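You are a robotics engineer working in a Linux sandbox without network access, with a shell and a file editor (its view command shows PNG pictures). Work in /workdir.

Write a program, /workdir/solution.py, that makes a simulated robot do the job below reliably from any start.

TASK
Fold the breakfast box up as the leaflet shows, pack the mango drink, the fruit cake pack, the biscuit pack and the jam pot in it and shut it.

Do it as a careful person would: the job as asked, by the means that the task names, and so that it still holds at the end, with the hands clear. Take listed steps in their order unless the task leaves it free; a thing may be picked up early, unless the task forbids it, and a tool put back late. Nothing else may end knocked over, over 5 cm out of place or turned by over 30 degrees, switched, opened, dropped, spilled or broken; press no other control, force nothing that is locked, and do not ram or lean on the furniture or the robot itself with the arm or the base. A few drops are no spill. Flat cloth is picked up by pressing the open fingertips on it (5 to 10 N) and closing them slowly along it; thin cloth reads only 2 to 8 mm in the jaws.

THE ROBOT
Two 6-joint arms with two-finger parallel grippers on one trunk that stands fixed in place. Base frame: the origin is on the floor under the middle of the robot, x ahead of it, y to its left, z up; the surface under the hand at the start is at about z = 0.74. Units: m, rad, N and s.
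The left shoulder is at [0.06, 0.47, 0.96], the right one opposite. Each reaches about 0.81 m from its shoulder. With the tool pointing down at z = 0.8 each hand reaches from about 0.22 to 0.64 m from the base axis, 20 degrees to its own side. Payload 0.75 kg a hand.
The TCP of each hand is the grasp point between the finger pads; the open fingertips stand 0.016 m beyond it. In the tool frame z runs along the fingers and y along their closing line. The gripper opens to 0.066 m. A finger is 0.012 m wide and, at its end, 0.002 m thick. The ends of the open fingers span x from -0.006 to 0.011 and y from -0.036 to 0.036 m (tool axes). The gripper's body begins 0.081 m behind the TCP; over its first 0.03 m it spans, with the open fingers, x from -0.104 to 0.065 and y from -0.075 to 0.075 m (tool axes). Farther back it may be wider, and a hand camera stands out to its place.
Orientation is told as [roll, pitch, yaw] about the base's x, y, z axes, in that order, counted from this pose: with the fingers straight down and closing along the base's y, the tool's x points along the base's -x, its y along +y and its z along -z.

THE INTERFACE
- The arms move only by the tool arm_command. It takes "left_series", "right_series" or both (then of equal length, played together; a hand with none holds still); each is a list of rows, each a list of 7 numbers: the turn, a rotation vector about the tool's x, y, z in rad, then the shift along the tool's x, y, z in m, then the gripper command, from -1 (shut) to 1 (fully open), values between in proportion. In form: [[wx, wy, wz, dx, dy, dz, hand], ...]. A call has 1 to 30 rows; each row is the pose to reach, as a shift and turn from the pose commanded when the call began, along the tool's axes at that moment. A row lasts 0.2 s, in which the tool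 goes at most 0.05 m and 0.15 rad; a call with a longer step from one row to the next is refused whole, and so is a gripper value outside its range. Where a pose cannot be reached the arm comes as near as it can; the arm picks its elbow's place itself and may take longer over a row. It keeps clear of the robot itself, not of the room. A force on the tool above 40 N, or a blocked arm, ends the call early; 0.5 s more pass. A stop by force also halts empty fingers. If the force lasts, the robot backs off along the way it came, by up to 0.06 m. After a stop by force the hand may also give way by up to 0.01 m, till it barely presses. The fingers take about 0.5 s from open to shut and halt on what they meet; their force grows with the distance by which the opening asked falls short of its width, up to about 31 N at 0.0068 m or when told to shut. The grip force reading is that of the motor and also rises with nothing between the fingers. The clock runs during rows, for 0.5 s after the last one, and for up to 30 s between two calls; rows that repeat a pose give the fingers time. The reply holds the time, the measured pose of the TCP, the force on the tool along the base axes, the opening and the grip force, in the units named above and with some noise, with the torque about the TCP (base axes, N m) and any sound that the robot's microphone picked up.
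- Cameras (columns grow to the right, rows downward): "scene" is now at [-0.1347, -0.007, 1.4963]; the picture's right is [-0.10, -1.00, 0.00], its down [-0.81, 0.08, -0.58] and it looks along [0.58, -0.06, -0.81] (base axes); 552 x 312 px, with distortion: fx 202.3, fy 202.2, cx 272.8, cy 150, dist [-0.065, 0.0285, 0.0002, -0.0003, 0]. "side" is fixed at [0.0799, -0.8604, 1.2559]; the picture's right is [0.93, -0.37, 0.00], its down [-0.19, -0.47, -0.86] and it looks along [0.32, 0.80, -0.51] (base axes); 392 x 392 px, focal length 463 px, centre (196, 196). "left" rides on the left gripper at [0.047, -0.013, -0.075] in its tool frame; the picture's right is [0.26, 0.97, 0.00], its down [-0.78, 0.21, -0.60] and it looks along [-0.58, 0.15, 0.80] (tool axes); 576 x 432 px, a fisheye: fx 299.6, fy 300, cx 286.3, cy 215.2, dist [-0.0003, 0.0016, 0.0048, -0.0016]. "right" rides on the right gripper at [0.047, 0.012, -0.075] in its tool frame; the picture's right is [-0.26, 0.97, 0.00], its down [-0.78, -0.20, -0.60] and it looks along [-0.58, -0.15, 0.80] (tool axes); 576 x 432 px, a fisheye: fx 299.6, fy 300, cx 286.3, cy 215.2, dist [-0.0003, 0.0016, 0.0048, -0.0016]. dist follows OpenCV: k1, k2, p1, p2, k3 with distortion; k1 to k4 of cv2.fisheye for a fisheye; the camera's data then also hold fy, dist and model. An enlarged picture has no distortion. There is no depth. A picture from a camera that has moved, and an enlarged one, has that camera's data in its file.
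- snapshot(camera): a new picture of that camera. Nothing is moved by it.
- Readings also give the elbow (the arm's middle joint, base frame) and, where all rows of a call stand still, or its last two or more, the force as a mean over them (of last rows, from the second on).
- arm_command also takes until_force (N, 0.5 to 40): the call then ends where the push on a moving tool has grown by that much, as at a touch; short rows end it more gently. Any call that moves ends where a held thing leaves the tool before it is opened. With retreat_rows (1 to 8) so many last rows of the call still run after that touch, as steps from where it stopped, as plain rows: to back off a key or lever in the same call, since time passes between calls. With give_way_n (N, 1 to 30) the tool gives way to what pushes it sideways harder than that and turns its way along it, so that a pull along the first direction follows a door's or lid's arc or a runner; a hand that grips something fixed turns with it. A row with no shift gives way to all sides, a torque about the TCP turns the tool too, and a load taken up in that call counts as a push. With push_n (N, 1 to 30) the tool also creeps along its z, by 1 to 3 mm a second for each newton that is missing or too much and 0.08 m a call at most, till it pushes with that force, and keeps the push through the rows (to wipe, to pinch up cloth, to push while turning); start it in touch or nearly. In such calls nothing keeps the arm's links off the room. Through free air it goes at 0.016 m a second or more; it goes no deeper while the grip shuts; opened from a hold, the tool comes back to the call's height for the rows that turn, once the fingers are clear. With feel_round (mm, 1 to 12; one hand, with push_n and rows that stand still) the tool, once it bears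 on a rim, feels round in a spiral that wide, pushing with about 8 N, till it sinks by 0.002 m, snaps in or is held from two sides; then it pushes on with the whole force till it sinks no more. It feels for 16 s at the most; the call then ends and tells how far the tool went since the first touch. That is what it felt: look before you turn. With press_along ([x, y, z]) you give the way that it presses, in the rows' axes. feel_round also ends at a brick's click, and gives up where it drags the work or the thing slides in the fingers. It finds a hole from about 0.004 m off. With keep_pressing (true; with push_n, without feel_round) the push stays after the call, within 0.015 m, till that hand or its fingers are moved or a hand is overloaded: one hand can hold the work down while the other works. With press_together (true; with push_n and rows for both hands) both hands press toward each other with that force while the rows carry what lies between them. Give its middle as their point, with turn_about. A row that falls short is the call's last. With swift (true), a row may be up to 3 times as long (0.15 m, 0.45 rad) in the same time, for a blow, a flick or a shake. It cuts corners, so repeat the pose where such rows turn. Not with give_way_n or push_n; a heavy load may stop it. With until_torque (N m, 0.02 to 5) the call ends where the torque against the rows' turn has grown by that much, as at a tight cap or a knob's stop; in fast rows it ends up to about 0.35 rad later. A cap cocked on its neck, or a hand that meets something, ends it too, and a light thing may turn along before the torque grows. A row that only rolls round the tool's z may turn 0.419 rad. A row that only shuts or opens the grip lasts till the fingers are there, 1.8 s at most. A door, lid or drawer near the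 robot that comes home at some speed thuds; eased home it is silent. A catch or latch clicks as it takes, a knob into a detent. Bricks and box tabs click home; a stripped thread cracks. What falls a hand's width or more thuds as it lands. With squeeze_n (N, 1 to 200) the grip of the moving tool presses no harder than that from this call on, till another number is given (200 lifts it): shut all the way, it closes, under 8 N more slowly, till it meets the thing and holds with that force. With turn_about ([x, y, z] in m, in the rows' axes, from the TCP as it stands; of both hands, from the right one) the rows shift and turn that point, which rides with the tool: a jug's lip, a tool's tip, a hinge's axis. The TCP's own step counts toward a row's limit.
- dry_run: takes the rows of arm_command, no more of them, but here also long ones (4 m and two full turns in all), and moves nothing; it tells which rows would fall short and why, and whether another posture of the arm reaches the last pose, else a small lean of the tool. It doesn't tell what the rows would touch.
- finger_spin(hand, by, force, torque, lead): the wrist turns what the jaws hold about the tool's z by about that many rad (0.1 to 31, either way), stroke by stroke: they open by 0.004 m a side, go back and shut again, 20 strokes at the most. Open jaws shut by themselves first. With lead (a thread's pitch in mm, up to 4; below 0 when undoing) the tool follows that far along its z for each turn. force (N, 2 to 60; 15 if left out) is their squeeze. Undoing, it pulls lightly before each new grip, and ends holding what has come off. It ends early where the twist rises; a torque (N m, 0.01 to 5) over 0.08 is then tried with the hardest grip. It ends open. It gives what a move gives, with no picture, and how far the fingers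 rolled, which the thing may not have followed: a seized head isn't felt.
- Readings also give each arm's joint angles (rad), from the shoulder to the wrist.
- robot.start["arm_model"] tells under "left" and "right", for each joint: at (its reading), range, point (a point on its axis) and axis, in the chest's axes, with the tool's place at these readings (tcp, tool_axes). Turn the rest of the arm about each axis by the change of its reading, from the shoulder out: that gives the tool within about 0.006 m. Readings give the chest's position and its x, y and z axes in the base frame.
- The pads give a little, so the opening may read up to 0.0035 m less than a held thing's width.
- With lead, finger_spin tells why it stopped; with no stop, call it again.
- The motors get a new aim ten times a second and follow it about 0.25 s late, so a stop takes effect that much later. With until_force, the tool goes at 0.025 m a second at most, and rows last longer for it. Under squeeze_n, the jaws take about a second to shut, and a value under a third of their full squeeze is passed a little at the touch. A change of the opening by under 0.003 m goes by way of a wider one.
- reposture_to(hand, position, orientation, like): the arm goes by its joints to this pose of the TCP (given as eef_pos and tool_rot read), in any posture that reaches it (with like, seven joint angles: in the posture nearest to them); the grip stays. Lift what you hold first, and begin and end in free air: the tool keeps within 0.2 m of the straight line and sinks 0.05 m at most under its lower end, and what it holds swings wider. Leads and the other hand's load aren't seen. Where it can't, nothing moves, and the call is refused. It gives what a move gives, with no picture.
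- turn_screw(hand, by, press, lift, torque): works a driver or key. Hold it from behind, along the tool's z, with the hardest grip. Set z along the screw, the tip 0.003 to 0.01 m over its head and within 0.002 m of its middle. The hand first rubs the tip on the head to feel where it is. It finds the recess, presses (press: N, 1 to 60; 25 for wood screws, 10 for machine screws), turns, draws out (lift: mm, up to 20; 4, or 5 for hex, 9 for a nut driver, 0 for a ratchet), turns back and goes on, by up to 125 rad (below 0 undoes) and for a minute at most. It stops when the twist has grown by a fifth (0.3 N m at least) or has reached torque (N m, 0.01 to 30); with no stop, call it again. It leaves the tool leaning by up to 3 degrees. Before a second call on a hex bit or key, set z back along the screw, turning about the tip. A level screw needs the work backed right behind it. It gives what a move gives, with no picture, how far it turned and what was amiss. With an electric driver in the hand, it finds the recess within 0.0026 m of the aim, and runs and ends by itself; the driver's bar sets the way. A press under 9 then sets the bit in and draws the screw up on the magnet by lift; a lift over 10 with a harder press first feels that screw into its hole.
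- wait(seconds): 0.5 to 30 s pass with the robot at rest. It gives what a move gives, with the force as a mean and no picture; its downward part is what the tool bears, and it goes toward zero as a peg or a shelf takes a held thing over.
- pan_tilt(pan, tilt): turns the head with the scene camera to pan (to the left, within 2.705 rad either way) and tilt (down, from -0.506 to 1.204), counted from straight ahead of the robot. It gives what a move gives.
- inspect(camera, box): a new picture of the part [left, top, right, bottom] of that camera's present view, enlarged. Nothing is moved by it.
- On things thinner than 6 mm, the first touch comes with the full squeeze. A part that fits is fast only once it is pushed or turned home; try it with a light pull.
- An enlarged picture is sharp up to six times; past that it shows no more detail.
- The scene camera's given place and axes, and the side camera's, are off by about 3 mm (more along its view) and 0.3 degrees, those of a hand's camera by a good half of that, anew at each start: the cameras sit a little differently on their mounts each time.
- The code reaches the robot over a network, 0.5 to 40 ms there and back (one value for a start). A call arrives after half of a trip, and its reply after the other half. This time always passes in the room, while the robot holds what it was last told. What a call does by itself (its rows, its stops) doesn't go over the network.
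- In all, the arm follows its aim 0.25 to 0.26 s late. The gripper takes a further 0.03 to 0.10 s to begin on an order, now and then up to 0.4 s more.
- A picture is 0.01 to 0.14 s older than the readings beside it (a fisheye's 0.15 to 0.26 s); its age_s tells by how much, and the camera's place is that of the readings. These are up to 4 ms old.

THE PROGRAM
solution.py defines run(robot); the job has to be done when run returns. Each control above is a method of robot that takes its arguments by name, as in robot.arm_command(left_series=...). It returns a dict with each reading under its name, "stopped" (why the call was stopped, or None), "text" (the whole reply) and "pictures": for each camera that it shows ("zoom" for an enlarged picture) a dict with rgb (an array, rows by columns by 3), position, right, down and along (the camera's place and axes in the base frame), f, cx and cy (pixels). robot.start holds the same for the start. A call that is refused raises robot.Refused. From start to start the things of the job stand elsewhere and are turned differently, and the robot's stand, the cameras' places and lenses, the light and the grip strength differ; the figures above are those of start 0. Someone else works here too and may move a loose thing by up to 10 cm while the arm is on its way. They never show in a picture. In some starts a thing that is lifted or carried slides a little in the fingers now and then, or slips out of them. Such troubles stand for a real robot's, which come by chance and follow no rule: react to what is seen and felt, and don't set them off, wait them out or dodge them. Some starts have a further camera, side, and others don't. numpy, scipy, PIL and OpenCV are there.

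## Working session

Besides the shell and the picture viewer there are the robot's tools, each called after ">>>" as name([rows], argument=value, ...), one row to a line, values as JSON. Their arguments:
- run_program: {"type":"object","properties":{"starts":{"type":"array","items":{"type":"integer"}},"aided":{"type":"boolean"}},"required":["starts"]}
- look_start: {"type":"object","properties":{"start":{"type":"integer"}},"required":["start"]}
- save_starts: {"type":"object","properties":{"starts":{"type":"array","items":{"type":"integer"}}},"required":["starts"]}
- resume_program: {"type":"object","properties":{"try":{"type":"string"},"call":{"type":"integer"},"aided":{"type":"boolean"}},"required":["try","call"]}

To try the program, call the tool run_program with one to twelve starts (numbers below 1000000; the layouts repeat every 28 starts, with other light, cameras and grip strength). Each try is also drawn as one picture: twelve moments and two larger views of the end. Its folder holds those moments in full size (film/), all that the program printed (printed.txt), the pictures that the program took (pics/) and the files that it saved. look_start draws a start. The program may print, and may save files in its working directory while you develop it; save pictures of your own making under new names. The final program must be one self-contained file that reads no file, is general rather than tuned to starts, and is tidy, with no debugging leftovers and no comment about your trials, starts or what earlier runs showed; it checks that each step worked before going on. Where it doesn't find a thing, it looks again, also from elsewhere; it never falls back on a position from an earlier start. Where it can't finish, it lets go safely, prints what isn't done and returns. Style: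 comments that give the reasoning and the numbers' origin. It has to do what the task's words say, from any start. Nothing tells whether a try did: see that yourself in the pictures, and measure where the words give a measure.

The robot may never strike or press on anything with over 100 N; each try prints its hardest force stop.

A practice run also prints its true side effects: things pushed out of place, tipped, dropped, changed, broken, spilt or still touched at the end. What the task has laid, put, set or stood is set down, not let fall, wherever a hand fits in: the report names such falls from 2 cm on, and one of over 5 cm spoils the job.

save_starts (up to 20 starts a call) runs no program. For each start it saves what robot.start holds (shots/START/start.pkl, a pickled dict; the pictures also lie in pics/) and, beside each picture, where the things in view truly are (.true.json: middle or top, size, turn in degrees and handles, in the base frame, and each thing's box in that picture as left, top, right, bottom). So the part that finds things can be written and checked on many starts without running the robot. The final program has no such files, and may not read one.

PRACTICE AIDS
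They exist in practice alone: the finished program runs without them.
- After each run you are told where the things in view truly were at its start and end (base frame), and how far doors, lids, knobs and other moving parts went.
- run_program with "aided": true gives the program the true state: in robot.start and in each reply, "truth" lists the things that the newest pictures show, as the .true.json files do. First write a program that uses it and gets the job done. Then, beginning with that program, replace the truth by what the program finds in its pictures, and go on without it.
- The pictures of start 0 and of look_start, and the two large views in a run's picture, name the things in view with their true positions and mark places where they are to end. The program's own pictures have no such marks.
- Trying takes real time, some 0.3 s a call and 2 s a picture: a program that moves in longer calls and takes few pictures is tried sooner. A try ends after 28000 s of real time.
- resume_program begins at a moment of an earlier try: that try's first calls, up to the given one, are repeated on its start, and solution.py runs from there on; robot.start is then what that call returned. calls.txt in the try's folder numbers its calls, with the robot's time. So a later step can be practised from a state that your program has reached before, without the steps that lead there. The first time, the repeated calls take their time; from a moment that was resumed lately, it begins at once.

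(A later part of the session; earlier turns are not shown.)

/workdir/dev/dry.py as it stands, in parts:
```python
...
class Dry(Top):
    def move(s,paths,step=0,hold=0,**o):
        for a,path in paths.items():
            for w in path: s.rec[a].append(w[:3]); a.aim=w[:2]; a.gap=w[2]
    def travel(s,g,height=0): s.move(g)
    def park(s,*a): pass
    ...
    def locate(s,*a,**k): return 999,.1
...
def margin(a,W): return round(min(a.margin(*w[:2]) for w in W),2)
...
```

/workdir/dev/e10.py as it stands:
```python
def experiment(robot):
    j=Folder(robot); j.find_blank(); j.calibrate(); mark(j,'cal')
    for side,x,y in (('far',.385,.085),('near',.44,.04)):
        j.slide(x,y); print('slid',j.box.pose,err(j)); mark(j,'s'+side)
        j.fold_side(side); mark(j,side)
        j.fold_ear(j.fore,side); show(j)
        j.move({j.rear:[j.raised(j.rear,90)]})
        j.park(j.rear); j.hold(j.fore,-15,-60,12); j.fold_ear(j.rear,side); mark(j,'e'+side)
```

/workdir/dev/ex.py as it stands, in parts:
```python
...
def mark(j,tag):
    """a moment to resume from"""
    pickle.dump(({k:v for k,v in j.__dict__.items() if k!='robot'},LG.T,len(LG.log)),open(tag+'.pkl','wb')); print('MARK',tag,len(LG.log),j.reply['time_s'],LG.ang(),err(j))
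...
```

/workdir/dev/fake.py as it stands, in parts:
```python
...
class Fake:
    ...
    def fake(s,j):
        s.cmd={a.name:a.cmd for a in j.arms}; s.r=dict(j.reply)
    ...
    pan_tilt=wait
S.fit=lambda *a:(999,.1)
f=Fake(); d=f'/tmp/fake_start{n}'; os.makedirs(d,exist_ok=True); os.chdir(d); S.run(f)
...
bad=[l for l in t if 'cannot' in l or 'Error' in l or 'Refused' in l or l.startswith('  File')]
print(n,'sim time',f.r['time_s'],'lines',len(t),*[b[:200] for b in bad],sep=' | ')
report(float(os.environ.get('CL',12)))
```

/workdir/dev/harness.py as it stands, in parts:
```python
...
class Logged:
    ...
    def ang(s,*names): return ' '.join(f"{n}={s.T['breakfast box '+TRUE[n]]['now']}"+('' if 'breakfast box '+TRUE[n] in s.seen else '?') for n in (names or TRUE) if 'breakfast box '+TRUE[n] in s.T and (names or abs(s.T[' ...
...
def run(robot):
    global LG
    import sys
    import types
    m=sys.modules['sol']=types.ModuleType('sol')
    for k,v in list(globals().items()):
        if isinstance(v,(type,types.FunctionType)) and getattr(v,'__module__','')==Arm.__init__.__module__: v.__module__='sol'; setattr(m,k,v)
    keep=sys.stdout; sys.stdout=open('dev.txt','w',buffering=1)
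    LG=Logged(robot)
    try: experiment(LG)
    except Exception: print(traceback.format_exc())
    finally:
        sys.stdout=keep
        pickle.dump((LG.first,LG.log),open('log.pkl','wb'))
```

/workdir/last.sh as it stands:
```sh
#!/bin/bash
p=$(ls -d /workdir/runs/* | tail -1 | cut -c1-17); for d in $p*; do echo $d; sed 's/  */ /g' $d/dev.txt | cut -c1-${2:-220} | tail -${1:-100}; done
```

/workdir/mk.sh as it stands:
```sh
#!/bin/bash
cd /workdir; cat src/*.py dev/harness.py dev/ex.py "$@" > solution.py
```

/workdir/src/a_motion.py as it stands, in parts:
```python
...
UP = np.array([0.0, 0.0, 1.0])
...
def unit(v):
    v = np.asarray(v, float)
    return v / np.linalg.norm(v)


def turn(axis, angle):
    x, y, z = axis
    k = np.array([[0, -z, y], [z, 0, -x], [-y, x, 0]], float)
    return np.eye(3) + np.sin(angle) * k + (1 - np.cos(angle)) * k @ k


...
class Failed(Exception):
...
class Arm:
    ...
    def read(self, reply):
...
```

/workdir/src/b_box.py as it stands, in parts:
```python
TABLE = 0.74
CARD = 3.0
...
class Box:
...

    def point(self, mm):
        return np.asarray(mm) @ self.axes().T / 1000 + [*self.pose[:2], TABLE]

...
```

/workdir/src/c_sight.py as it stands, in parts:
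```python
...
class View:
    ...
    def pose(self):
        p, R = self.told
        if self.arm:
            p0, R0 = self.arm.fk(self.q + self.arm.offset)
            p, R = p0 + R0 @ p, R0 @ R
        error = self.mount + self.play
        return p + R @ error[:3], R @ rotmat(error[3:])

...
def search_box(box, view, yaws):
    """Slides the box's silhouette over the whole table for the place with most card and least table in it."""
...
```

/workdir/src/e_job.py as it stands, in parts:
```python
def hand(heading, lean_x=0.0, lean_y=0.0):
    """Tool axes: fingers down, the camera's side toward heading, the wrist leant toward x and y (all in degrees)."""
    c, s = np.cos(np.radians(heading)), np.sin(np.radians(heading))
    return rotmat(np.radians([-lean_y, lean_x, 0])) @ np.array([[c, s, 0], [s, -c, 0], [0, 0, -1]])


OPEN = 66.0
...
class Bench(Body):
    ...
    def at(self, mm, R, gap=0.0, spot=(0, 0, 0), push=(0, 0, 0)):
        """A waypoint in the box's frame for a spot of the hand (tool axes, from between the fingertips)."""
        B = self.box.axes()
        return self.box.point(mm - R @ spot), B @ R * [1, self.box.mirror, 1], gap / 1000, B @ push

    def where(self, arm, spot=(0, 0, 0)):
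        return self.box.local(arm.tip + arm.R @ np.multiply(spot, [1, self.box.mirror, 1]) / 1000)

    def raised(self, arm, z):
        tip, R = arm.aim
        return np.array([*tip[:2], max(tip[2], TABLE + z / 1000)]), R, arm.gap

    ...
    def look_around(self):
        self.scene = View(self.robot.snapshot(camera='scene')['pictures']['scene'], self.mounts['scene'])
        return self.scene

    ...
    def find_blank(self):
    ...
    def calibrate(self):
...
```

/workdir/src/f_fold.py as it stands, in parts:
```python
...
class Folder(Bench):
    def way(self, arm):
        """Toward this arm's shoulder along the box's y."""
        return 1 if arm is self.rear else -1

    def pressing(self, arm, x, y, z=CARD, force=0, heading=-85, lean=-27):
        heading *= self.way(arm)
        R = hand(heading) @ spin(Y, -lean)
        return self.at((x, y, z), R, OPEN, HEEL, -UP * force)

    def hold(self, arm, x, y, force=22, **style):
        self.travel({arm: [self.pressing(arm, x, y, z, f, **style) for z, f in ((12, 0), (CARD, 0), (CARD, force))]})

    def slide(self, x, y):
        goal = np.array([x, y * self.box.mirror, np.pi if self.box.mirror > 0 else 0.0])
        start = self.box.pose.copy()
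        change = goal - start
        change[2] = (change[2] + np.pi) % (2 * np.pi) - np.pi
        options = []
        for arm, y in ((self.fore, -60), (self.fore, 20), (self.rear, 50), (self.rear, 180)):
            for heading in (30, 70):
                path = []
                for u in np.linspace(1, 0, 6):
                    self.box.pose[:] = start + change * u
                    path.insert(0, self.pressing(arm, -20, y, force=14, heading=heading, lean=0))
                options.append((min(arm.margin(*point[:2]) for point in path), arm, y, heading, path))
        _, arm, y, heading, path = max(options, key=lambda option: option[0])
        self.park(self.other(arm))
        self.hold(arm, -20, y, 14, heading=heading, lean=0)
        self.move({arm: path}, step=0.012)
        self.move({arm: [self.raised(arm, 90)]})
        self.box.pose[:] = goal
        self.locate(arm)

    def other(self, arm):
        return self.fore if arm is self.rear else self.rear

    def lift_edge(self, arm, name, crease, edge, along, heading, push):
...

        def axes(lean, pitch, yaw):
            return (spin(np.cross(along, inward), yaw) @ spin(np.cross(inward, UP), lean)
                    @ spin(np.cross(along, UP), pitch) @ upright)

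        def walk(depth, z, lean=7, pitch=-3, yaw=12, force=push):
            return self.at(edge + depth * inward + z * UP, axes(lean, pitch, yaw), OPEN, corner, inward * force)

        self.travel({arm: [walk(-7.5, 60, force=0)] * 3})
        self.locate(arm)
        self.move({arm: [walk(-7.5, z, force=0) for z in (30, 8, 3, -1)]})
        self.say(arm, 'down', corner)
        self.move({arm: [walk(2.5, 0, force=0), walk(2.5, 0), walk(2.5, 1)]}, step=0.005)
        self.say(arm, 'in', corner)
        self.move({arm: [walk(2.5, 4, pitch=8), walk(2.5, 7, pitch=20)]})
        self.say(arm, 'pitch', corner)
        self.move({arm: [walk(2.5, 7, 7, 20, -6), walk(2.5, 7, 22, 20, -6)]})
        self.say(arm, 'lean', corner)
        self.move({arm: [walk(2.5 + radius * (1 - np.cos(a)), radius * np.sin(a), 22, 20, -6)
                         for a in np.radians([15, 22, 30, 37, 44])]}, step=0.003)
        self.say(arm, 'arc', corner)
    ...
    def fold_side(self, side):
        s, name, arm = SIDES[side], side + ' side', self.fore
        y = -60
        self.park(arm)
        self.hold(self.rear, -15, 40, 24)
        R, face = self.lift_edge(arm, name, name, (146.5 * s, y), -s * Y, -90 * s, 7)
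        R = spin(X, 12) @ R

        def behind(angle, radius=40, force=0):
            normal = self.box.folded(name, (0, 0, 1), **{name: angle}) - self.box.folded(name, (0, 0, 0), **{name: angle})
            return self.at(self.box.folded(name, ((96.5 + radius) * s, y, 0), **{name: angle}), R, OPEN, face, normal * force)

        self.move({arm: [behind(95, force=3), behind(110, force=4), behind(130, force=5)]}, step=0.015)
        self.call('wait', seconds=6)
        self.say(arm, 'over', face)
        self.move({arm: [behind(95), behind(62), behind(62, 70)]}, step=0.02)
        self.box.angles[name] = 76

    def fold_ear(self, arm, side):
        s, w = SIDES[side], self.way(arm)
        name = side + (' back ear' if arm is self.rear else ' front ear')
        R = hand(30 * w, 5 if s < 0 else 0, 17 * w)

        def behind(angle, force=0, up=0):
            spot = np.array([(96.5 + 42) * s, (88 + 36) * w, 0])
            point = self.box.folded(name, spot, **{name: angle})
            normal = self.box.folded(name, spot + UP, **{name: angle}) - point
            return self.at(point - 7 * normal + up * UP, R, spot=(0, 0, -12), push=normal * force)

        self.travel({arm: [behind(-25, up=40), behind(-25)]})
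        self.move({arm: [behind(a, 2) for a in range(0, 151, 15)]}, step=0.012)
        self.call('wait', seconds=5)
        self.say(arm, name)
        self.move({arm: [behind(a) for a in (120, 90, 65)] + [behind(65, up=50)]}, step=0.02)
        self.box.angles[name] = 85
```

```bash
cd /workdir && ./last.sh 40 150
```

```text
/workdir/runs/022_start20
calibrated 1620 0.18
MARK cal 21 21.0 err[-1.1 0.7 -0.1]
slid [0.3991 0.0777 3.1236] err[ 3.4 2. -0.1]
MARK sfar 28 39.8 err[ 3.4 2. -0.1]
Traceback (most recent call last):
 File "solution.py", line 761, in run
 try: experiment(LG)
 ~~~~~~~~~~^^^^
 File "solution.py", line 798, in experiment
 j.fold_side(side); mark(j,side)
 ~~~~~~~~~~~^^^^^^
 File "solution.py", line 699, in fold_side
 R, face = self.lift_edge(arm, name, name, (146.5 * s, y), -s * Y, -90 * s, 7)
 ~~~~~~~~~~~~~~^^^^^^^^^^^^^^^^^^^^^^^^^^^^^^^^^^^^^^^^^^^^^^^^^^^^^
 File "solution.py", line 675, in lift_edge
 self.move({arm: [walk(-7.5, z, force=0) for z in (30, 8, 3, -1)]})
 ~~~~~~~~~^^^^^^^^^^^^^^^^^^^^^^^^^^^^^^^^^^^^^^^^^^^^^^^^^^^^^^^^^
 File "solution.py", line 148, in move
 raise Failed(f'the {arm.name} hand cannot reach {p} {arm.joints_for(p, R)}')
sol.Failed: the left hand cannot reach [0.5205 0.1465 0.7523] [0.606 1.1406 0.6453 0.0022 1.4912 2.0166]

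/workdir/runs/022_start6
calibrated 1631 0.15
MARK cal 21 20.6 err[ 2.6 -4.1 -0.4]
slid [ 0.4029 -0.1002 -0.1933] err[ 7.3 -4.2 -0.2]
MARK sfar 28 37.0 err[ 7.3 -4.2 -0.2]
Traceback (most recent call last):
 File "solution.py", line 761, in run
 try: experiment(LG)
 ~~~~~~~~~~^^^^
 File "solution.py", line 798, in experiment
 j.fold_side(side); mark(j,side)
 ~~~~~~~~~~~^^^^^^
 File "solution.py", line 698, in fold_side
 self.hold(self.rear, -15, 40, 24)
 ~~~~~~~~~^^^^^^^^^^^^^^^^^^^^^^^^
 File "solution.py", line 632, in hold
 self.travel({arm: [self.pressing(arm, x, y, z, f, **style) for z, f in ((12, 0), (CARD, 0), (CARD, force))]})
 ~~~~~~~~~~~^^^^^^^^^^^^^^^^^^^^^^^^^^^^^^^^^^^^^^^^^^^^^^^^^^^^^^^^^^^^^^^^^^^^^^^^^^^^^^^^^^^^^^^^^^^^^^^^^^
 File "solution.py", line 546, in travel
 self.move(paths)
 ~~~~~~~~~^^^^^^^
 File "solution.py", line 148, in move
 raise Failed(f'the {arm.name} hand cannot reach {p} {arm.joints_for(p, R)}')
sol.Failed: the left hand cannot reach [ 0.4266 -0.0595 0.7497] [0.8186 1.1561 0.7071 0.4557 1.1035 1.9695]

/workdir/runs/022_start7
calibrated 1744 0.16
MARK cal 21 21.3 err[4.8 1.7 0.1]
slid [0.4145 0.0858 3.3023] err[8.9 2. 0.2]
MARK sfar 28 39.9 err[8.9 2. 0.2]
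Traceback (most recent call last):
 File "solution.py", line 761, in run
 try: experiment(LG)
 ~~~~~~~~~~^^^^
 File "solution.py", line 798, in experiment
 j.fold_side(side); mark(j,side)
 ~~~~~~~~~~~^^^^^^
 File "solution.py", line 698, in fold_side
 self.hold(self.rear, -15, 40, 24)
 ~~~~~~~~~^^^^^^^^^^^^^^^^^^^^^^^^
 File "solution.py", line 632, in hold
 self.travel({arm: [self.pressing(arm, x, y, z, f, **style) for z, f in ((12, 0), (CARD, 0), (CARD, force))]})
 ~~~~~~~~~~~^^^^^^^^^^^^^^^^^^^^^^^^^^^^^^^^^^^^^^^^^^^^^^^^^^^^^^^^^^^^^^^^^^^^^^^^^^^^^^^^^^^^^^^^^^^^^^^^^^
 File "solution.py", line 546, in travel
 self.move(paths)
 ~~~~~~~~~^^^^^^^
 File "solution.py", line 148, in move
 raise Failed(f'the {arm.name} hand cannot reach {p} {arm.joints_for(p, R)}')
sol.Failed: the right hand cannot reach [0.4368 0.0444 0.7407] [0.7923 1.1298 0.7844 0.4847 1.0562 1.9643]
```

```bash
cd /workdir && python3 - <<'E'
s=open('src/f_fold.py').read()
a=s.index("    def slide(self"); b=s.index("    def other(self")
s=s[:a]+'''    def slide(self, x, y, spots):
        """Drags the box under two fingertips till its base's middle is x ahead and y toward its front."""
        box = self.box
        goal = np.array([x, y * box.mirror, np.pi if box.mirror > 0 else 0.0])
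        goal[2] += np.round((box.pose[2] - goal[2]) / (2 * np.pi)) * 2 * np.pi

        def finger(arm, spot, pose, force=0, up=0):
            tip = box.point((*spot, CARD + up), pose)
            return tip, hand(150 * arm.side, 0, 8 * arm.side), 0.0, -UP * force

        def ease(arm, spot):
            ends = [finger(arm, spot, pose) for pose in (box.pose, goal)]
            backed = ends[0][0][0] - box.point((0, 70, 0))[0]
            return min(0.15, 10 * backed + 0.1, *(arm.margin(*end[:2]) for end in ends)) + abs(spot[1]) / 1e4 - abs(spot[0]) / 1e5

        chosen = {arm: max(((u, v) for u in (-70, -35, 0, 35) for v in spots if v * self.way(arm) > 0),
                           key=lambda spot: ease(arm, spot)) for arm in self.arms}
        print(list(chosen.values()))
        self.travel({arm: [finger(arm, spot, box.pose, force, up) for force, up in ((0, 12), (0, 0), (8, 0))]
                     for arm, spot in chosen.items()})
        aim = box.pose.copy()
        for _ in range(4):
            missing = goal - box.pose
            print('missing', missing * [1000, 1000, 57.3], [np.round(self.where(a)) for a in chosen])
            if (abs(missing) < [0.004, 0.006, 0.025]).all():
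                break
            self.move({arm: [finger(arm, spot, aim + missing * u, 8) for u in (0.25, 0.5, 0.75, 1)]
                       for arm, spot in chosen.items()}, step=0.012)
            aim += missing
            box.pose[:] = goal
            self.locate()
        self.move({arm: [self.raised(arm, 40)] for arm in self.arms})

'''+s[b:]
open('src/f_fold.py','w').write(s)
s=open('src/b_box.py').read()
s=s.replace("""    def point(self, mm):
        return np.asarray(mm) @ self.axes().T / 1000 + [*self.pose[:2], TABLE]""","""    def point(self, mm, pose=None):
        x, y, yaw = self.pose if pose is None else pose
        return np.multiply(mm, [self.mirror, 1, 1]) @ turn(UP, yaw).T / 1000 + [x, y, TABLE]""")
open('src/b_box.py','w').write(s)
E
sed -i "s/j.slide(x,y)/j.slide(x,y,(-175,-117,-60,117,180,240,300,335))/" dev/e10.py; ./mk.sh dev/e10.py; for s in $(seq 0 27); do CL=5 python3 dev/fake.py $s | grep -v 'table 0' | tr '\n' ' '| sed 's/| sim time//;s/| lines//'; grep -m1 '^\[(' /tmp/fake_start$s/dev.txt; done; python3 -c "
import pickle;m=pickle.load(open('shots/0/start.pkl','rb'))['arm_model']['left']
print({k:v for k,v in m.items()}.keys()); print([j['range'] for j in m['joints']] if 'joints' in m else m['range'])"
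```

```text
0  | 157.6  | 36 [(0, -175), (-70, 180)]
1  | 158.4  | 36     travel:547<slide:653< leaflet -21 lbracket     slide:661< leaflet -9 lbracket [(0, -175), (-70, 180)]
2  | 157.4  | 36 [(-35, 335), (-35, -175)]
3  | 159.2  | 36 [(35, -175), (-35, 117)]
4  | 155.8  | 36 [(-35, -175), (-35, 335)]
5  | 157.4  | 36 [(-35, -175), (-35, 335)]
6  | 157.4  | 36 [(0, 335), (-70, -175)]
7  | 157.4  | 36 [(-35, -175), (0, 335)]
8  | 156.6  | 36 [(0, -175), (-70, 335)]
9  | 157.6  | 36 [(0, -175), (-70, 180)]
10  | 158.2  | 36 [(-70, -60), (0, 335)]
11  | 156.6  | 36 [(-35, -175), (0, 335)]
12  | 157.4  | 36 [(0, -175), (-70, 180)]
13  | 157.4  | 36     travel:547<slide:653< leaflet 2 rbracket [(-70, -175), (0, 335)]
14  | 158.2  | 36     travel:547<slide:653< leaflet -18 rbracket     slide:661< leaflet -6 rbracket [(-70, -175), (0, 335)]
15  | 158.2  | 36 [(-70, -60), (0, 335)]
16  | 155.8  | 36 [(0, -175), (-35, 335)]
17  | 157.4  | 36 [(-35, -175), (0, 335)]
18  | 158.2  | 36 [(-70, -117), (0, 335)]
19  | 158.2  | 36     travel:547<slide:653< leaflet -3 rbracket [(-70, -175), (0, 335)]
20  | 156.6  | 36 [(-35, -175), (0, 335)]
21  | 157.6  | 36 [(0, -175), (-70, 180)]
22  | 159.4  | 36     travel:547<slide:653< leaflet -47 rbracket     slide:661< leaflet -33 rbracket [(-70, -117), (0, 335)]
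23  | 155.8  | 36 [(-35, -175), (0, 335)]
24  | 156.6  | 36 [(0, -175), (-70, 335)]
25  | 156.6  | 36 [(-70, -175), (0, 335)]
26  | 156.6  | 36 [(0, -175), (-70, 335)]
27  | 160.5  | 36     travel:547<slide:653< leaflet -2 lbracket [(0, 335), (-70, -117)]
dict_keys(['at', 'range', 'point', 'axis', 'slides', 'tcp', 'tool_axes'])
[[-3.05433, 3.05433], [-1.81514, 1.22173], [0.0, 0.0], [0.03491, 3.10669], [-3.05433, 3.05433], [-1.8326, 2.19911], [-3.05433, 3.05433]]
```

```bash
cd /workdir && sed -i 's/hand(150 \* arm.side, 0, 8 \* arm.side)/hand(105 * arm.side, -5, 8 * arm.side)/; s/min(0.15, 10 \* backed + 0.1, /min(0.15, 10 * backed + 0.1, 2 * (0.58 - ends[0][0][0]), /' src/f_fold.py; ./mk.sh dev/e10.py; for s in $(seq 0 27); do CL=8 python3 dev/fake.py $s | grep -v 'table 0\|hands 8\|lines | 36$' ; done; echo ok
```

```text
ok
```

>>> run_program(starts=[7,0], aided=true)

```text
start 7: the program ran to its end; ended at 218 s after 93 calls; force stops 0; side effects: hk box is still touched; picture: runs/023_start7/film.png
truly, at the start (base frame, m): breakfast box middle [0.462, 0.07, 0.741], turned -175.0 degrees; mango drink middle [0.319, 0.318, 0.756], turned 78.0 degrees; breakfast box inside top [0.462, 0.068, 0.743], turned -175.0 degrees; fruit cake pack middle [0.329, 0.442, 0.756], turned -48.0 degrees; biscuit pack middle [0.327, -0.371, 0.753], turned -134.0 degrees; jam pot middle [0.445, -0.479, 0.757], turned 174.0 degrees; breakfast box inner wall middle [0.446, 0.244, 0.741], turned to -0.0 degrees (shut 90.0, open 0.0); breakfast box wall top middle [0.448, 0.215, 0.741], turned to -0.0 degrees (shut 90.0, open 0.0); breakfast box front wall middle [0.451, 0.187, 0.741], turned to -0.0 degrees (shut 90.0, open 0.0); breakfast box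 right lid wing middle [0.373, -0.172, 0.741], turned to 0.0 degrees (shut 90.0, open 0.0); breakfast box right back ear middle [0.352, -0.058, 0.741], turned to 0.0 degrees (shut 90.0, open 0.0); breakfast box right front ear middle [0.329, 0.175, 0.741], turned to -0.0 degrees (shut 90.0, open 0.0); breakfast box left front ear middle [0.572, 0.198, 0.741], turned to -0.0 degrees (shut 90.0, open 0.0); breakfast box lid middle [0.484, -0.158, 0.741], turned to 0.0 degrees (shut 90.0, open 0.0); breakfast box back wall middle [0.473, -0.047, 0.741], turned to -0.0 degrees (shut 90.0, open 0.0); breakfast box right side middle [0.341, 0.058, 0.741], turned to 0.0 degrees (shut 90.0, open 0.0)
truly, at the end (base frame, m): breakfast box middle [0.438, 0.034, 0.741], turned -178.0 degrees; mango drink middle [0.309, 0.33, 0.756], turned 66.0 degrees; breakfast box inside top [0.438, 0.032, 0.743], turned -178.0 degrees; fruit cake pack middle [0.329, 0.442, 0.756], turned -48.0 degrees; biscuit pack middle [0.327, -0.371, 0.753], turned -134.0 degrees; jam pot middle [0.445, -0.479, 0.757], turned 174.0 degrees; breakfast box front wall middle [0.433, 0.151, 0.742], turned to 0.1 degrees (shut 90.0, open 0.0); breakfast box right back ear middle [0.359, -0.057, 0.777], turned to 90.4 degrees (shut 90.0, open 0.0); breakfast box wall top middle [0.432, 0.18, 0.742], turned to -0.1 degrees (shut 90.0, open 0.0); breakfast box inner wall middle [0.431, 0.208, 0.742], turned to 0.2 degrees (shut 90.0, open 0.0); breakfast box right front ear middle [0.353, 0.12, 0.777], turned to 87.5 degrees (shut 90.0, open 0.0); breakfast box left front ear middle [0.555, 0.156, 0.742], turned to 0.2 degrees (shut 90.0, open 0.0); breakfast box left side middle [0.56, 0.038, 0.742], turned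 to 0.2 degrees (shut 90.0, open 0.0); breakfast box back wall middle [0.442, -0.083, 0.742], turned to 0.1 degrees (shut 90.0, open 0.0); breakfast box right side middle [0.33, 0.03, 0.765], turned to 64.1 degrees (shut 90.0, open 0.0); breakfast box right lid wing middle [0.334, -0.203, 0.742], turned to 0.0 degrees (shut 90.0, open 0.0)
truly, parts that move: breakfast box inner wall turns from 90 (shut) to 0 (open) degrees: -0 at the start, -0 to 0.2 on the way, 0.2 at the end; breakfast box wall top turns from 90 (shut) to 0 (open) degrees: -0 at the start, -0.1 to -0 on the way, -0.1 at the end; breakfast box front wall turns from 90 (shut) to 0 (open) degrees: -0 at the start, -0.1 to 0.3 on the way, 0.1 at the end; breakfast box right lid wing turns from 90 (shut) to 0 (open) degrees: 0 at the start, 0 to 0 on the way, 0 at the end; breakfast box right back ear turns from 90 (shut) to 0 (open) degrees: 0 at the start, 0 to 154.7 on the way, 90.4 at the end; breakfast box right front ear turns from 90 (shut) to 0 (open) degrees: -0 at the start, -0 to 151.1 on the way, 87.5 at the end; breakfast box left front ear turns from 90 (shut) to 0 (open) degrees: -0 at the start, -0 to 0.2 on the way, 0.2 at the end; breakfast box lid turns from 90 (shut) to 0 (open) degrees: 0 at the start, -0.1 to 0 on the way, -0 at the end

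start 0: the program ran to its end; ended at 215 s after 93 calls; force stops 0; side effects: hk box is still touched; picture: runs/023_start0/film.png
truly, at the start (base frame, m): breakfast box middle [0.427, 0.033, 0.741], turned 153.0 degrees; mango drink middle [0.417, 0.458, 0.756], turned -59.0 degrees; breakfast box inside top [0.426, 0.031, 0.743], turned 153.0 degrees; fruit cake pack middle [0.487, 0.315, 0.756], turned 129.0 degrees; biscuit pack middle [0.303, -0.462, 0.753], turned 128.0 degrees; jam pot middle [0.486, -0.341, 0.757], turned 38.0 degrees; breakfast box back wall middle [0.374, -0.072, 0.741], turned to -0.0 degrees (shut 90.0, open 0.0); breakfast box lid middle [0.324, -0.172, 0.741], turned to 0.0 degrees (shut 90.0, open 0.0); breakfast box right side middle [0.318, 0.087, 0.741], turned to 0.0 degrees (shut 90.0, open 0.0); breakfast box right lid wing middle [0.222, -0.125, 0.741], turned to 0.0 degrees (shut 90.0, open 0.0); breakfast box right back ear middle [0.266, -0.017, 0.741], turned to 0.0 degrees (shut 90.0, open 0.0); breakfast box right front ear middle [0.371, 0.192, 0.741], turned to -0.0 degrees (shut 90.0, open 0.0); breakfast box left lid wing middle [0.423, -0.226, 0.741], turned to 0.0 degrees (shut 90.0, open 0.0); breakfast box left back ear middle [0.484, -0.127, 0.741], turned to 0.0 degrees (shut 90.0, open 0.0); breakfast box lid flap middle [0.276, -0.268, 0.741], turned to 0.0 degrees (shut 90.0, open 0.0); breakfast box front wall middle [0.48, 0.137, 0.741], turned to -0.0 degrees (shut 90.0, open 0.0)
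truly, at the end (base frame, m): breakfast box middle [0.433, 0.027, 0.741], turned -180.0 degrees; mango drink middle [0.417, 0.458, 0.756], turned -59.0 degrees; breakfast box inside top [0.433, 0.026, 0.743], turned -180.0 degrees; fruit cake pack middle [0.477, 0.336, 0.756], turned 112.0 degrees; biscuit pack middle [0.303, -0.462, 0.753], turned 128.0 degrees; jam pot middle [0.486, -0.352, 0.757], turned 35.0 degrees; breakfast box front wall middle [0.432, 0.145, 0.742], turned to 0.2 degrees (shut 90.0, open 0.0); breakfast box wall top middle [0.432, 0.174, 0.742], turned to -0.1 degrees (shut 90.0, open 0.0); breakfast box right back ear middle [0.354, -0.063, 0.776], turned to 86.0 degrees (shut 90.0, open 0.0); breakfast box inner wall middle [0.432, 0.202, 0.742], turned to 0.1 degrees (shut 90.0, open 0.0); breakfast box right front ear middle [0.353, 0.117, 0.776], turned to 86.6 degrees (shut 90.0, open 0.0); breakfast box left front ear middle [0.554, 0.146, 0.742], turned to 0.2 degrees (shut 90.0, open 0.0); breakfast box back wall middle [0.434, -0.09, 0.741], turned to 0.0 degrees (shut 90.0, open 0.0); breakfast box left side middle [0.555, 0.028, 0.742], turned to 0.2 degrees (shut 90.0, open 0.0); breakfast box right side middle [0.327, 0.027, 0.765], turned to 68.2 degrees (shut 90.0, open 0.0); breakfast box right lid wing middle [0.323, -0.206, 0.742], turned to 0.4 degrees (shut 90.0, open 0.0)
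truly, parts that move: breakfast box back wall turns from 90 (shut) to 0 (open) degrees: -0 at the start, -0.1 to 0.2 on the way, 0 at the end; breakfast box lid turns from 90 (shut) to 0 (open) degrees: 0 at the start, -0.2 to 0.1 on the way, -0 at the end; breakfast box right side turns from 90 (shut) to 0 (open) degrees: 0 at the start, 0 to 127.9 on the way, 68.2 at the end; breakfast box right lid wing turns from 90 (shut) to 0 (open) degrees: 0 at the start, 0 to 0.4 on the way, 0.4 at the end; breakfast box right back ear turns from 90 (shut) to 0 (open) degrees: 0 at the start, -0.5 to 148.2 on the way, 86 at the end; breakfast box right front ear turns from 90 (shut) to 0 (open) degrees: -0 at the start, -0 to 150.6 on the way, 86.6 at the end; breakfast box left lid wing turns from 90 (shut) to 0 (open) degrees: 0 at the start, 0 to 0.3 on the way, 0.3 at the end; breakfast box left back ear turns from 90 (shut) to 0 (open) degrees: 0 at the start, 0 to 0.2 on the way, 0.2 at the end
```

```bash
cd /workdir && sed -i 's/print(traceback.format_exc())/print(*[f"{f.name}:{f.lineno}" for f in traceback.extract_tb(sys.exc_info()[2])[1:]],"Error",repr(sys.exc_info()[1]))/' dev/harness.py; ./last.sh 45 150
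```

```text
/workdir/runs/023_start0
calibrated 1440 0.15
MARK cal 21 20.5 err[1.5 0.8 0.1]
[(35, -175), (-70, 180)]
missing [-43.5518 51.6796 26.6516] [array([ 39., -176., 4.]), array([-69., 178., 3.])]
missing [-30.1072 0.138 10.0852] [array([ 91., -161., 4.]), array([-70., 175., 3.])]
missing [-17.1201 -7.0704 4.4611] [array([ 127., -153., 1.]), array([-70., 175., 3.])]
missing [ 3.8581 -4.6135 -0.613 ] [array([ 118., -153., 1.]), array([-70., 174., 3.])]
slid [0.3811 0.0896 3.1523] err[ 2.5 -0.1 0.1]
MARK sfar 30 38.6 err[ 2.5 -0.1 0.1]
down 37 57.2 l [-155.4 -59.8 0.4] F [-0. -1. 2.] 66.0 err[ 2.3 0.9 -0. ]
in 38 58.7 l [-140.5 -59.4 2.7] F [-11. 7. -1.] 66.0 err[ 3.5 1. -0.4]
pitch 39 60.0 l [-137. -58. 5.8] F [-10. 6. -2.] 66.0 err[ 3.5 1. -0.4]
lean 40 61.8 l [-133.4 -57.3 6.2] F [10. -3. 3.] 66.0 err[ 3.5 1. -0.4]
arc 41 65.3 l [-120.8 -58. 32. ] F [-12. 6. -2.] 66.0 err[ 3.5 1.2 -0.4]
up 42 67.6 l [-99.6 -59.7 43.8] F [-8. 6. -2.] 66.0 err[ 3.5 1.2 -0.4]
over 44 75.8 l [-64.4 -60.7 28.4] F [-5. 4. -4.] 66.0 err[ 3.7 1.2 -0.4]
MARK far 45 77.5 err[ 3.7 1.4 -0.2]
far front ear 49 91.8 l [-86.2 -57.6 39.2] F [ 4. -3. 2.] 0.0 err[ 3.9 1.7 -0.1]
 50 93.7 err[ 3.9 1.7 -0.1]
far back ear 57 119.0 r [-86.5 56.2 38.2] F [7. 7. 1.] 0.0 err[ 8.9 12.4 -0.1]
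MARK efar 58 120.9 err[ 8.9 12.4 -0.1]
[(-35, -175), (-35, 335)]
missing [ 59.9216 -49.6375 -0.533 ] [array([ -36., -176., 3.]), array([-35., 335., 4.])]
missing [15.6971 0.9411 -0.1642] [array([ -49., -181., 3.]), array([-45., 326., 4.])]
missing [ 1.7421 4.582 -0.3987] [array([ -49., -181., 3.]), array([-45., 326., 4.])]
slid [0.4383 0.0354 3.1486] err[1.6 1.1 0. ]
MARK snear 65 134.1 err[1.6 1.1 0. ]
down 73 153.9 l [151.7 -62.3 0.3] F [-0. 0. 7.] 65.7 err[ 0.8 -1. 0.1]
in 74 155.4 l [146.5 -61.1 0.3] F [10. -5. -4.] 66.0 err[ 0.8 -1. 0.1]
pitch 75 156.7 l [145.2 -61. 5.4] F [ 12. -11. 1.] 66.0 sideR=6.6 err[ 0.1 -0.5 0.2]
lean 76 158.4 l [145.8 -60.9 4.2] F [ 3. 8. -6.] 66.0 sideR=4.8 err[-0.1 -0.5 0.2]
arc 77 162.0 l [132.7 -60.4 33.8] F [10. -5. -2.] 66.0 sideR=42.7 err[-0.5 -0.5 0.3]
up 78 164.4 l [102.9 -56.9 43.7] F [10. -5. 3.] 66.0 sideR=81.9 err[-0.5 -0.5 0.3]
over 80 172.6 l [ 71.2 -56.7 34.6] F [ 8. -0. 3.] 66.0 sideR=127.9 err[-0.5 -0.5 0.3]
MARK near 81 174.3 sideR=74.1 err[-0.5 -0.5 0.3]
near front ear 84 186.5 l [ 81.8 -57. 37.7] F [ 2. -4. 2.] 0.0 sideR=66.9 earFR=149.5 err[-0.4 -0.5 0.4]
 85 188.4 sideR=66.4 earFR=86.7 err[-0.4 -0.5 0.4]
near back ear 92 212.7 r [82.2 56.7 37.2] F [2. 5. 1.] 0.0 sideR=69.3 earBR=148.0 earFR=86.6 err[ 4.5 6. -0.1]
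MARK enear 93 214.6 sideR=68.2 earBR=86.0 earFR=86.6 err[ 4.5 6. -0.1]
/workdir/runs/023_start7
calibrated 1737 0.16
MARK cal 21 21.1 err[4.6 1.7 0.1]
[(-35, -175), (0, 335)]
missing [-81.6219 13.1887 -5.6069] [array([ -34., -176., 3.]), array([ 2., 334., 3.])]
missing [-23.5453 3.6167 -1.5419] [array([ -16., -179., 4.]), array([ 31., 331., 4.])]
missing [-8.2183 1.5379 -0.1293] [array([ -9., -180., 4.]), array([ 39., 330., 4.])]
missing [-1.8367 0.4962 0.3769] [array([ -7., -180., 3.]), array([ 40., 330., 4.])]
slid [0.3868 0.0845 3.135 ] err[4.7 1.3 0.3]
MARK sfar 30 38.8 err[4.7 1.3 0.3]
down 37 57.8 l [-154.6 -60.3 0.1] F [-3. 1. 2.] 66.0 err[5.7 2.3 0.1]
in 38 59.3 l [-138.7 -59.2 2.5] F [-11. 6. -3.] 66.0 err[5.7 2.3 0.1]
pitch 39 60.7 l [-135.9 -58.2 5.4] F [-9. 4. -2.] 66.0 err[5.7 2.3 0.1]
lean 40 62.4 l [-135.1 -57.2 6. ] F [ 8. -4. 3.] 66.0 err[5.7 2.3 0.1]
arc 41 66.0 l [-120.2 -58.4 31.3] F [-11. 4. -3.] 66.0 err[5.7 2.3 0.1]
up 42 68.4 l [-98.5 -59.9 43.3] F [-8. 5. -3.] 66.0 err[5.7 2.3 0.1]
over 44 76.7 l [-64. -61.4 28.7] F [-5. 4. -2.] 66.0 err[ 5.5 2.1 -0. ]
MARK far 45 78.4 err[5.6 2.1 0.1]
far front ear 49 92.9 l [-85.8 -56.7 38.5] F [ 4. -4. 0.] 0.0 err[5.6 2.1 0.1]
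 50 94.8 err[5.6 2.1 0.1]
far back ear 57 120.2 r [-84.8 56.3 38.2] F [8. 8. 1.] 0.0 err[9.7 9.7 0.3]
MARK efar 58 122.2 err[9.7 9.9 0.3]
[(-35, -175), (-35, 335)]
missing [ 52.0807 -45.7334 0.3162] [array([ -35., -177., 3.]), array([-33., 335., 4.])]
missing [12.9785 -2.2502 0.3791] [array([ -45., -178., 3.]), array([-44., 329., 4.])]
missing [ 1.5528 2.5938 -0.2241] [array([ -45., -177., 3.]), array([-44., 330., 3.])]
slid [0.4384 0.0374 3.1455] err[4.7 2.2 0.3]
MARK snear 65 135.8 err[4.7 2.2 0.3]
down 73 155.9 l [152.8 -61.4 0.4] F [-0. 1. 8.] 66.0 err[ 4.2 -0.7 0.3]
in 74 157.5 l [146.7 -60.9 0.3] F [ 9. -2. -4.] 66.0 err[ 4.2 -0.7 0.3]
pitch 75 158.8 l [145.4 -60.8 5.8] F [10. -9. 0.] 66.0 sideR=6.6 err[ 3.5 -0.3 0.4]
lean 76 160.7 l [145.9 -60.6 4.6] F [ 3. 7. -5.] 66.0 sideR=5.3 err[ 3.1 -0.3 0.4]
arc 77 164.3 l [132.5 -60.5 34.1] F [ 8. -4. -4.] 66.0 sideR=43.2 err[ 2.9 -0.3 0.5]
up 78 166.6 l [103.1 -57.6 42.4] F [ 9. -6. 4.] 66.0 sideR=81.1 err[ 2.7 -0.3 0.6]
over 80 174.9 l [ 71.6 -58.4 33.6] F [ 6. -2. 4.] 66.0 sideR=127.2 err[ 2.7 -0.3 0.6]
MARK near 81 176.7 sideR=73.7 err[ 2.7 -0.3 0.6]
near front ear 84 189.0 l [ 82.6 -57.7 36.9] F [ 2. -3. 0.] 0.0 sideR=66.0 earFR=150.6 err[ 2.7 -0.3 0.6]
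 85 191.0 sideR=65.7 earFR=87.7 err[ 2.7 -0.3 0.6]
near back ear 92 215.5 r [82.4 55.5 37.4] F [4. 6. 1.] 0.0 sideR=64.4 earBR=154.7 earFR=87.5 err[ 0.7 1.7 -1.8]
MARK enear 93 217.5 sideR=64.1 earBR=90.4 earFR=87.5 err[ 0.7 1.7 -1.8]
```

```bash
cd /workdir && python3 - <<'E'
s=open('src/f_fold.py').read()
a=s.index("        chosen = {arm: max("); b=s.index("    def other(self")
s=s[:a]+'''        for attempt in range(7):
            missing = goal - box.pose
            print('missing', np.round(missing * [1000, 1000, 57.3]), end=' ')
            if (abs(missing) < [0.005, 0.008, 0.03]).all():
                return
            chosen = {arm: max(((u, v) for u in (-70, -35, 0, 35) for v in spots if v * self.way(arm) > 0),
                               key=lambda spot: ease(arm, spot)) for arm in self.arms}
            self.travel({arm: [finger(arm, spot, box.pose, force, up) for force, up in ((0, 10), (0, 0), (6, 0))]
                         for arm, spot in chosen.items()}, height=15 if attempt else 90)
            paths = {}
            for arm, spot in chosen.items():
                paths[arm] = [finger(arm, spot, box.pose + missing * u, 6) for u in (0.3, 0.6, 0.9, 1.2)]
                drag = 3 * unit(paths[arm][-1][0] - paths[arm][0][0])
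                paths[arm] = [(tip, R, gap, push + drag) for tip, R, gap, push in paths[arm]]
            self.move(paths, step=0.012)
            self.move({arm: [self.raised(arm, 15)] for arm in self.arms})
            search_box(box, self.look_around(), box.pose[2] + missing[2] * np.linspace(0, 1.2, 9))
            self.locate()
        raise Failed('the box does not slide')

'''+s[b:]
s=s.replace('''        self.travel({arm: [self.pressing(arm, x, y, z, f, **style) for z, f in ((12, 0), (CARD, 0), (CARD, force))]})
''','''        other = self.other(arm)
        self.travel({arm: [self.pressing(arm, x, y, z, f, **style) for z, f in ((12, 0), (CARD, 0), (CARD, force))],
                     other: [self.at((0, 260 * self.way(other), 100), hand(standby))]})
''').replace("def hold(self, arm, x, y, force=22, **style)","def hold(self, arm, x, y, force, standby=0, **style)")
s=s.replace('''yaw=12, force=push):
            return self.at(edge + depth * inward + z * UP, axes(lean, pitch, yaw), OPEN, corner, inward * force)''','''yaw=12, force=push, down=0):
            return self.at(edge + depth * inward + z * UP, axes(lean, pitch, yaw), OPEN, corner, inward * force - UP * down)''')
s=s.replace("[walk(-7.5, z, force=0) for z in (30, 8, 3, -1)]})","[walk(-7.5, z, force=0) for z in (30, 8, 3)] + [walk(-7.5, 0, force=0, down=3)]})")
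s=s.replace("[walk(2.5, 0, force=0), walk(2.5, 0), walk(2.5, 1)]","[walk(2.5, 0, force=1, down=4), walk(2.5, 0, down=3), walk(2.5, 0, down=2), walk(2.5, 1)]")
s=s.replace("[walk(-7.5, 60, force=0)] * 3","[walk(-7.5, 60, force=0)] * 2")
s=s.replace('''        self.park(arm)
        self.hold(self.rear, -15, 40, 24)
''','''        self.hold(self.rear, -15, 40, 24, standby=-60 * s)
''')
s=s.replace('''        self.travel({arm: [behind(-25, up=40), behind(-25)]})
        self.move({arm: [behind(a, 2) for a in range(0, 151, 15)]}, step=0.012)''','''        self.travel({arm: [behind(-25, up=50)] * 2})
        self.locate(arm, creases=[side + ' side'])
        print('side seen at', round(self.box.angles[side + ' side']), LG.ang())
        self.move({arm: [behind(-25)] + [behind(a, 2) for a in range(0, 151, 15)]}, step=0.012)''')
open('src/f_fold.py','w').write(s)
E
cat > dev/e10.py <<'E'
def experiment(robot):
    j=Folder(robot); j.find_blank(); j.calibrate(); mark(j,'cal')
    for side,x,y in (('far',.382,.08),('near',.44,.04)):
        j.slide(x,y,(-175,-117,-60,117,180,240,300,335)); mark(j,'s'+side)
        j.fold_side(side); mark(j,side)
        j.fold_ear(j.fore,side)
        j.hold(j.fore,-15,-60,12,30); j.fold_ear(j.rear,side); mark(j,'e'+side)
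    j.hold(j.rear,-15,40,22); j.locate(creases=['far side','near side']); mark(j,'front')
E
./mk.sh dev/e10.py; for s in 0 2 7 22; do CL=8 python3 dev/fake.py $s; done
```

```text
0 | sim time | 74.0 | lines | 3 | missing [-53.  50.  24.] missing [-53.  50.  24.] missing [-53.  50.  24.] missing [-53.  50.  24.] missing [-53.  50.  24.] missing [-53.  50.  24.] missing [-53.  50.  24.] experiment:815 slide:670 
2 | sim time | 63.6 | lines | 3 | missing [ -23. -100.    0.] missing [ -23. -100.    0.] missing [ -23. -100.    0.] missing [ -23. -100.    0.] missing [ -23. -100.    0.] missing [ -23. -100.    0.] missing [ -23. -100.    0.] expe
7 | sim time | 65.0 | lines | 3 | missing [-83.   5.  -6.] missing [-83.   5.  -5.] missing [-83.   5.  -5.] missing [-83.   5.  -5.] missing [-83.   5.  -5.] missing [-83.   5.  -5.] missing [-83.   5.  -5.] experiment:815 slide:670 
22 | sim time | 79.6 | lines | 3 | missing [-83.  70. -18.] missing [-88.  70. -15.] missing [-88.  70. -15.] missing [-88.  70. -15.] missing [-88.  70. -15.] missing [-88.  70. -15.] missing [-88.  70. -15.] experiment:815 slide:670 
```

```bash
cd /workdir && python3 - <<'E'
s=open('dev/fake.py').read()
s=s.replace("S.fit=lambda","""sb=S.search_box
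def search(box,*a):
    L=sys._getframe(1).f_locals
    if 'goal' in L: box.pose[:]=L['goal']; return .9
    return sb(box,*a) if sys._getframe(1).f_code.co_name=='find_blank' else .9
S.search_box=search
S.fit=lambda""").replace("[b[:200] for b in bad]","[b[-200:] for b in bad]")
open('dev/fake.py','w').write(s)
E
for s in 0 2 7 22; do CL=8 python3 dev/fake.py $s; done
```

```text
0 | sim time | 152.9 | lines | 31
    travel:547<hold:634<fold_side:714 table 0 rbracket
    lift_edge:698<fold_side:715< hands 8 rrail/lbracket
    travel:547<hold:634< table 3 rbracket
2 | sim time | 152.1 | lines | 31
    travel:547<hold:634<fold_side:714 table 0 lbracket
    lift_edge:698<fold_side:715< hands 8 lrail/rbracket
    travel:547<hold:634< table 3 lbracket
7 | sim time | 152.3 | lines | 31
    travel:547<hold:634<fold_side:714 table 0 rbracket
    lift_edge:698<fold_side:715< hands 8 rrail/lbracket
    travel:547<hold:634< table 3 rbracket
22 | sim time | 153.7 | lines | 31
    travel:547<hold:634<fold_side:714 table 0 rbracket
    lift_edge:698<fold_side:715< hands 8 rrail/lbracket
    travel:547<hold:634< table 3 rbracket
```

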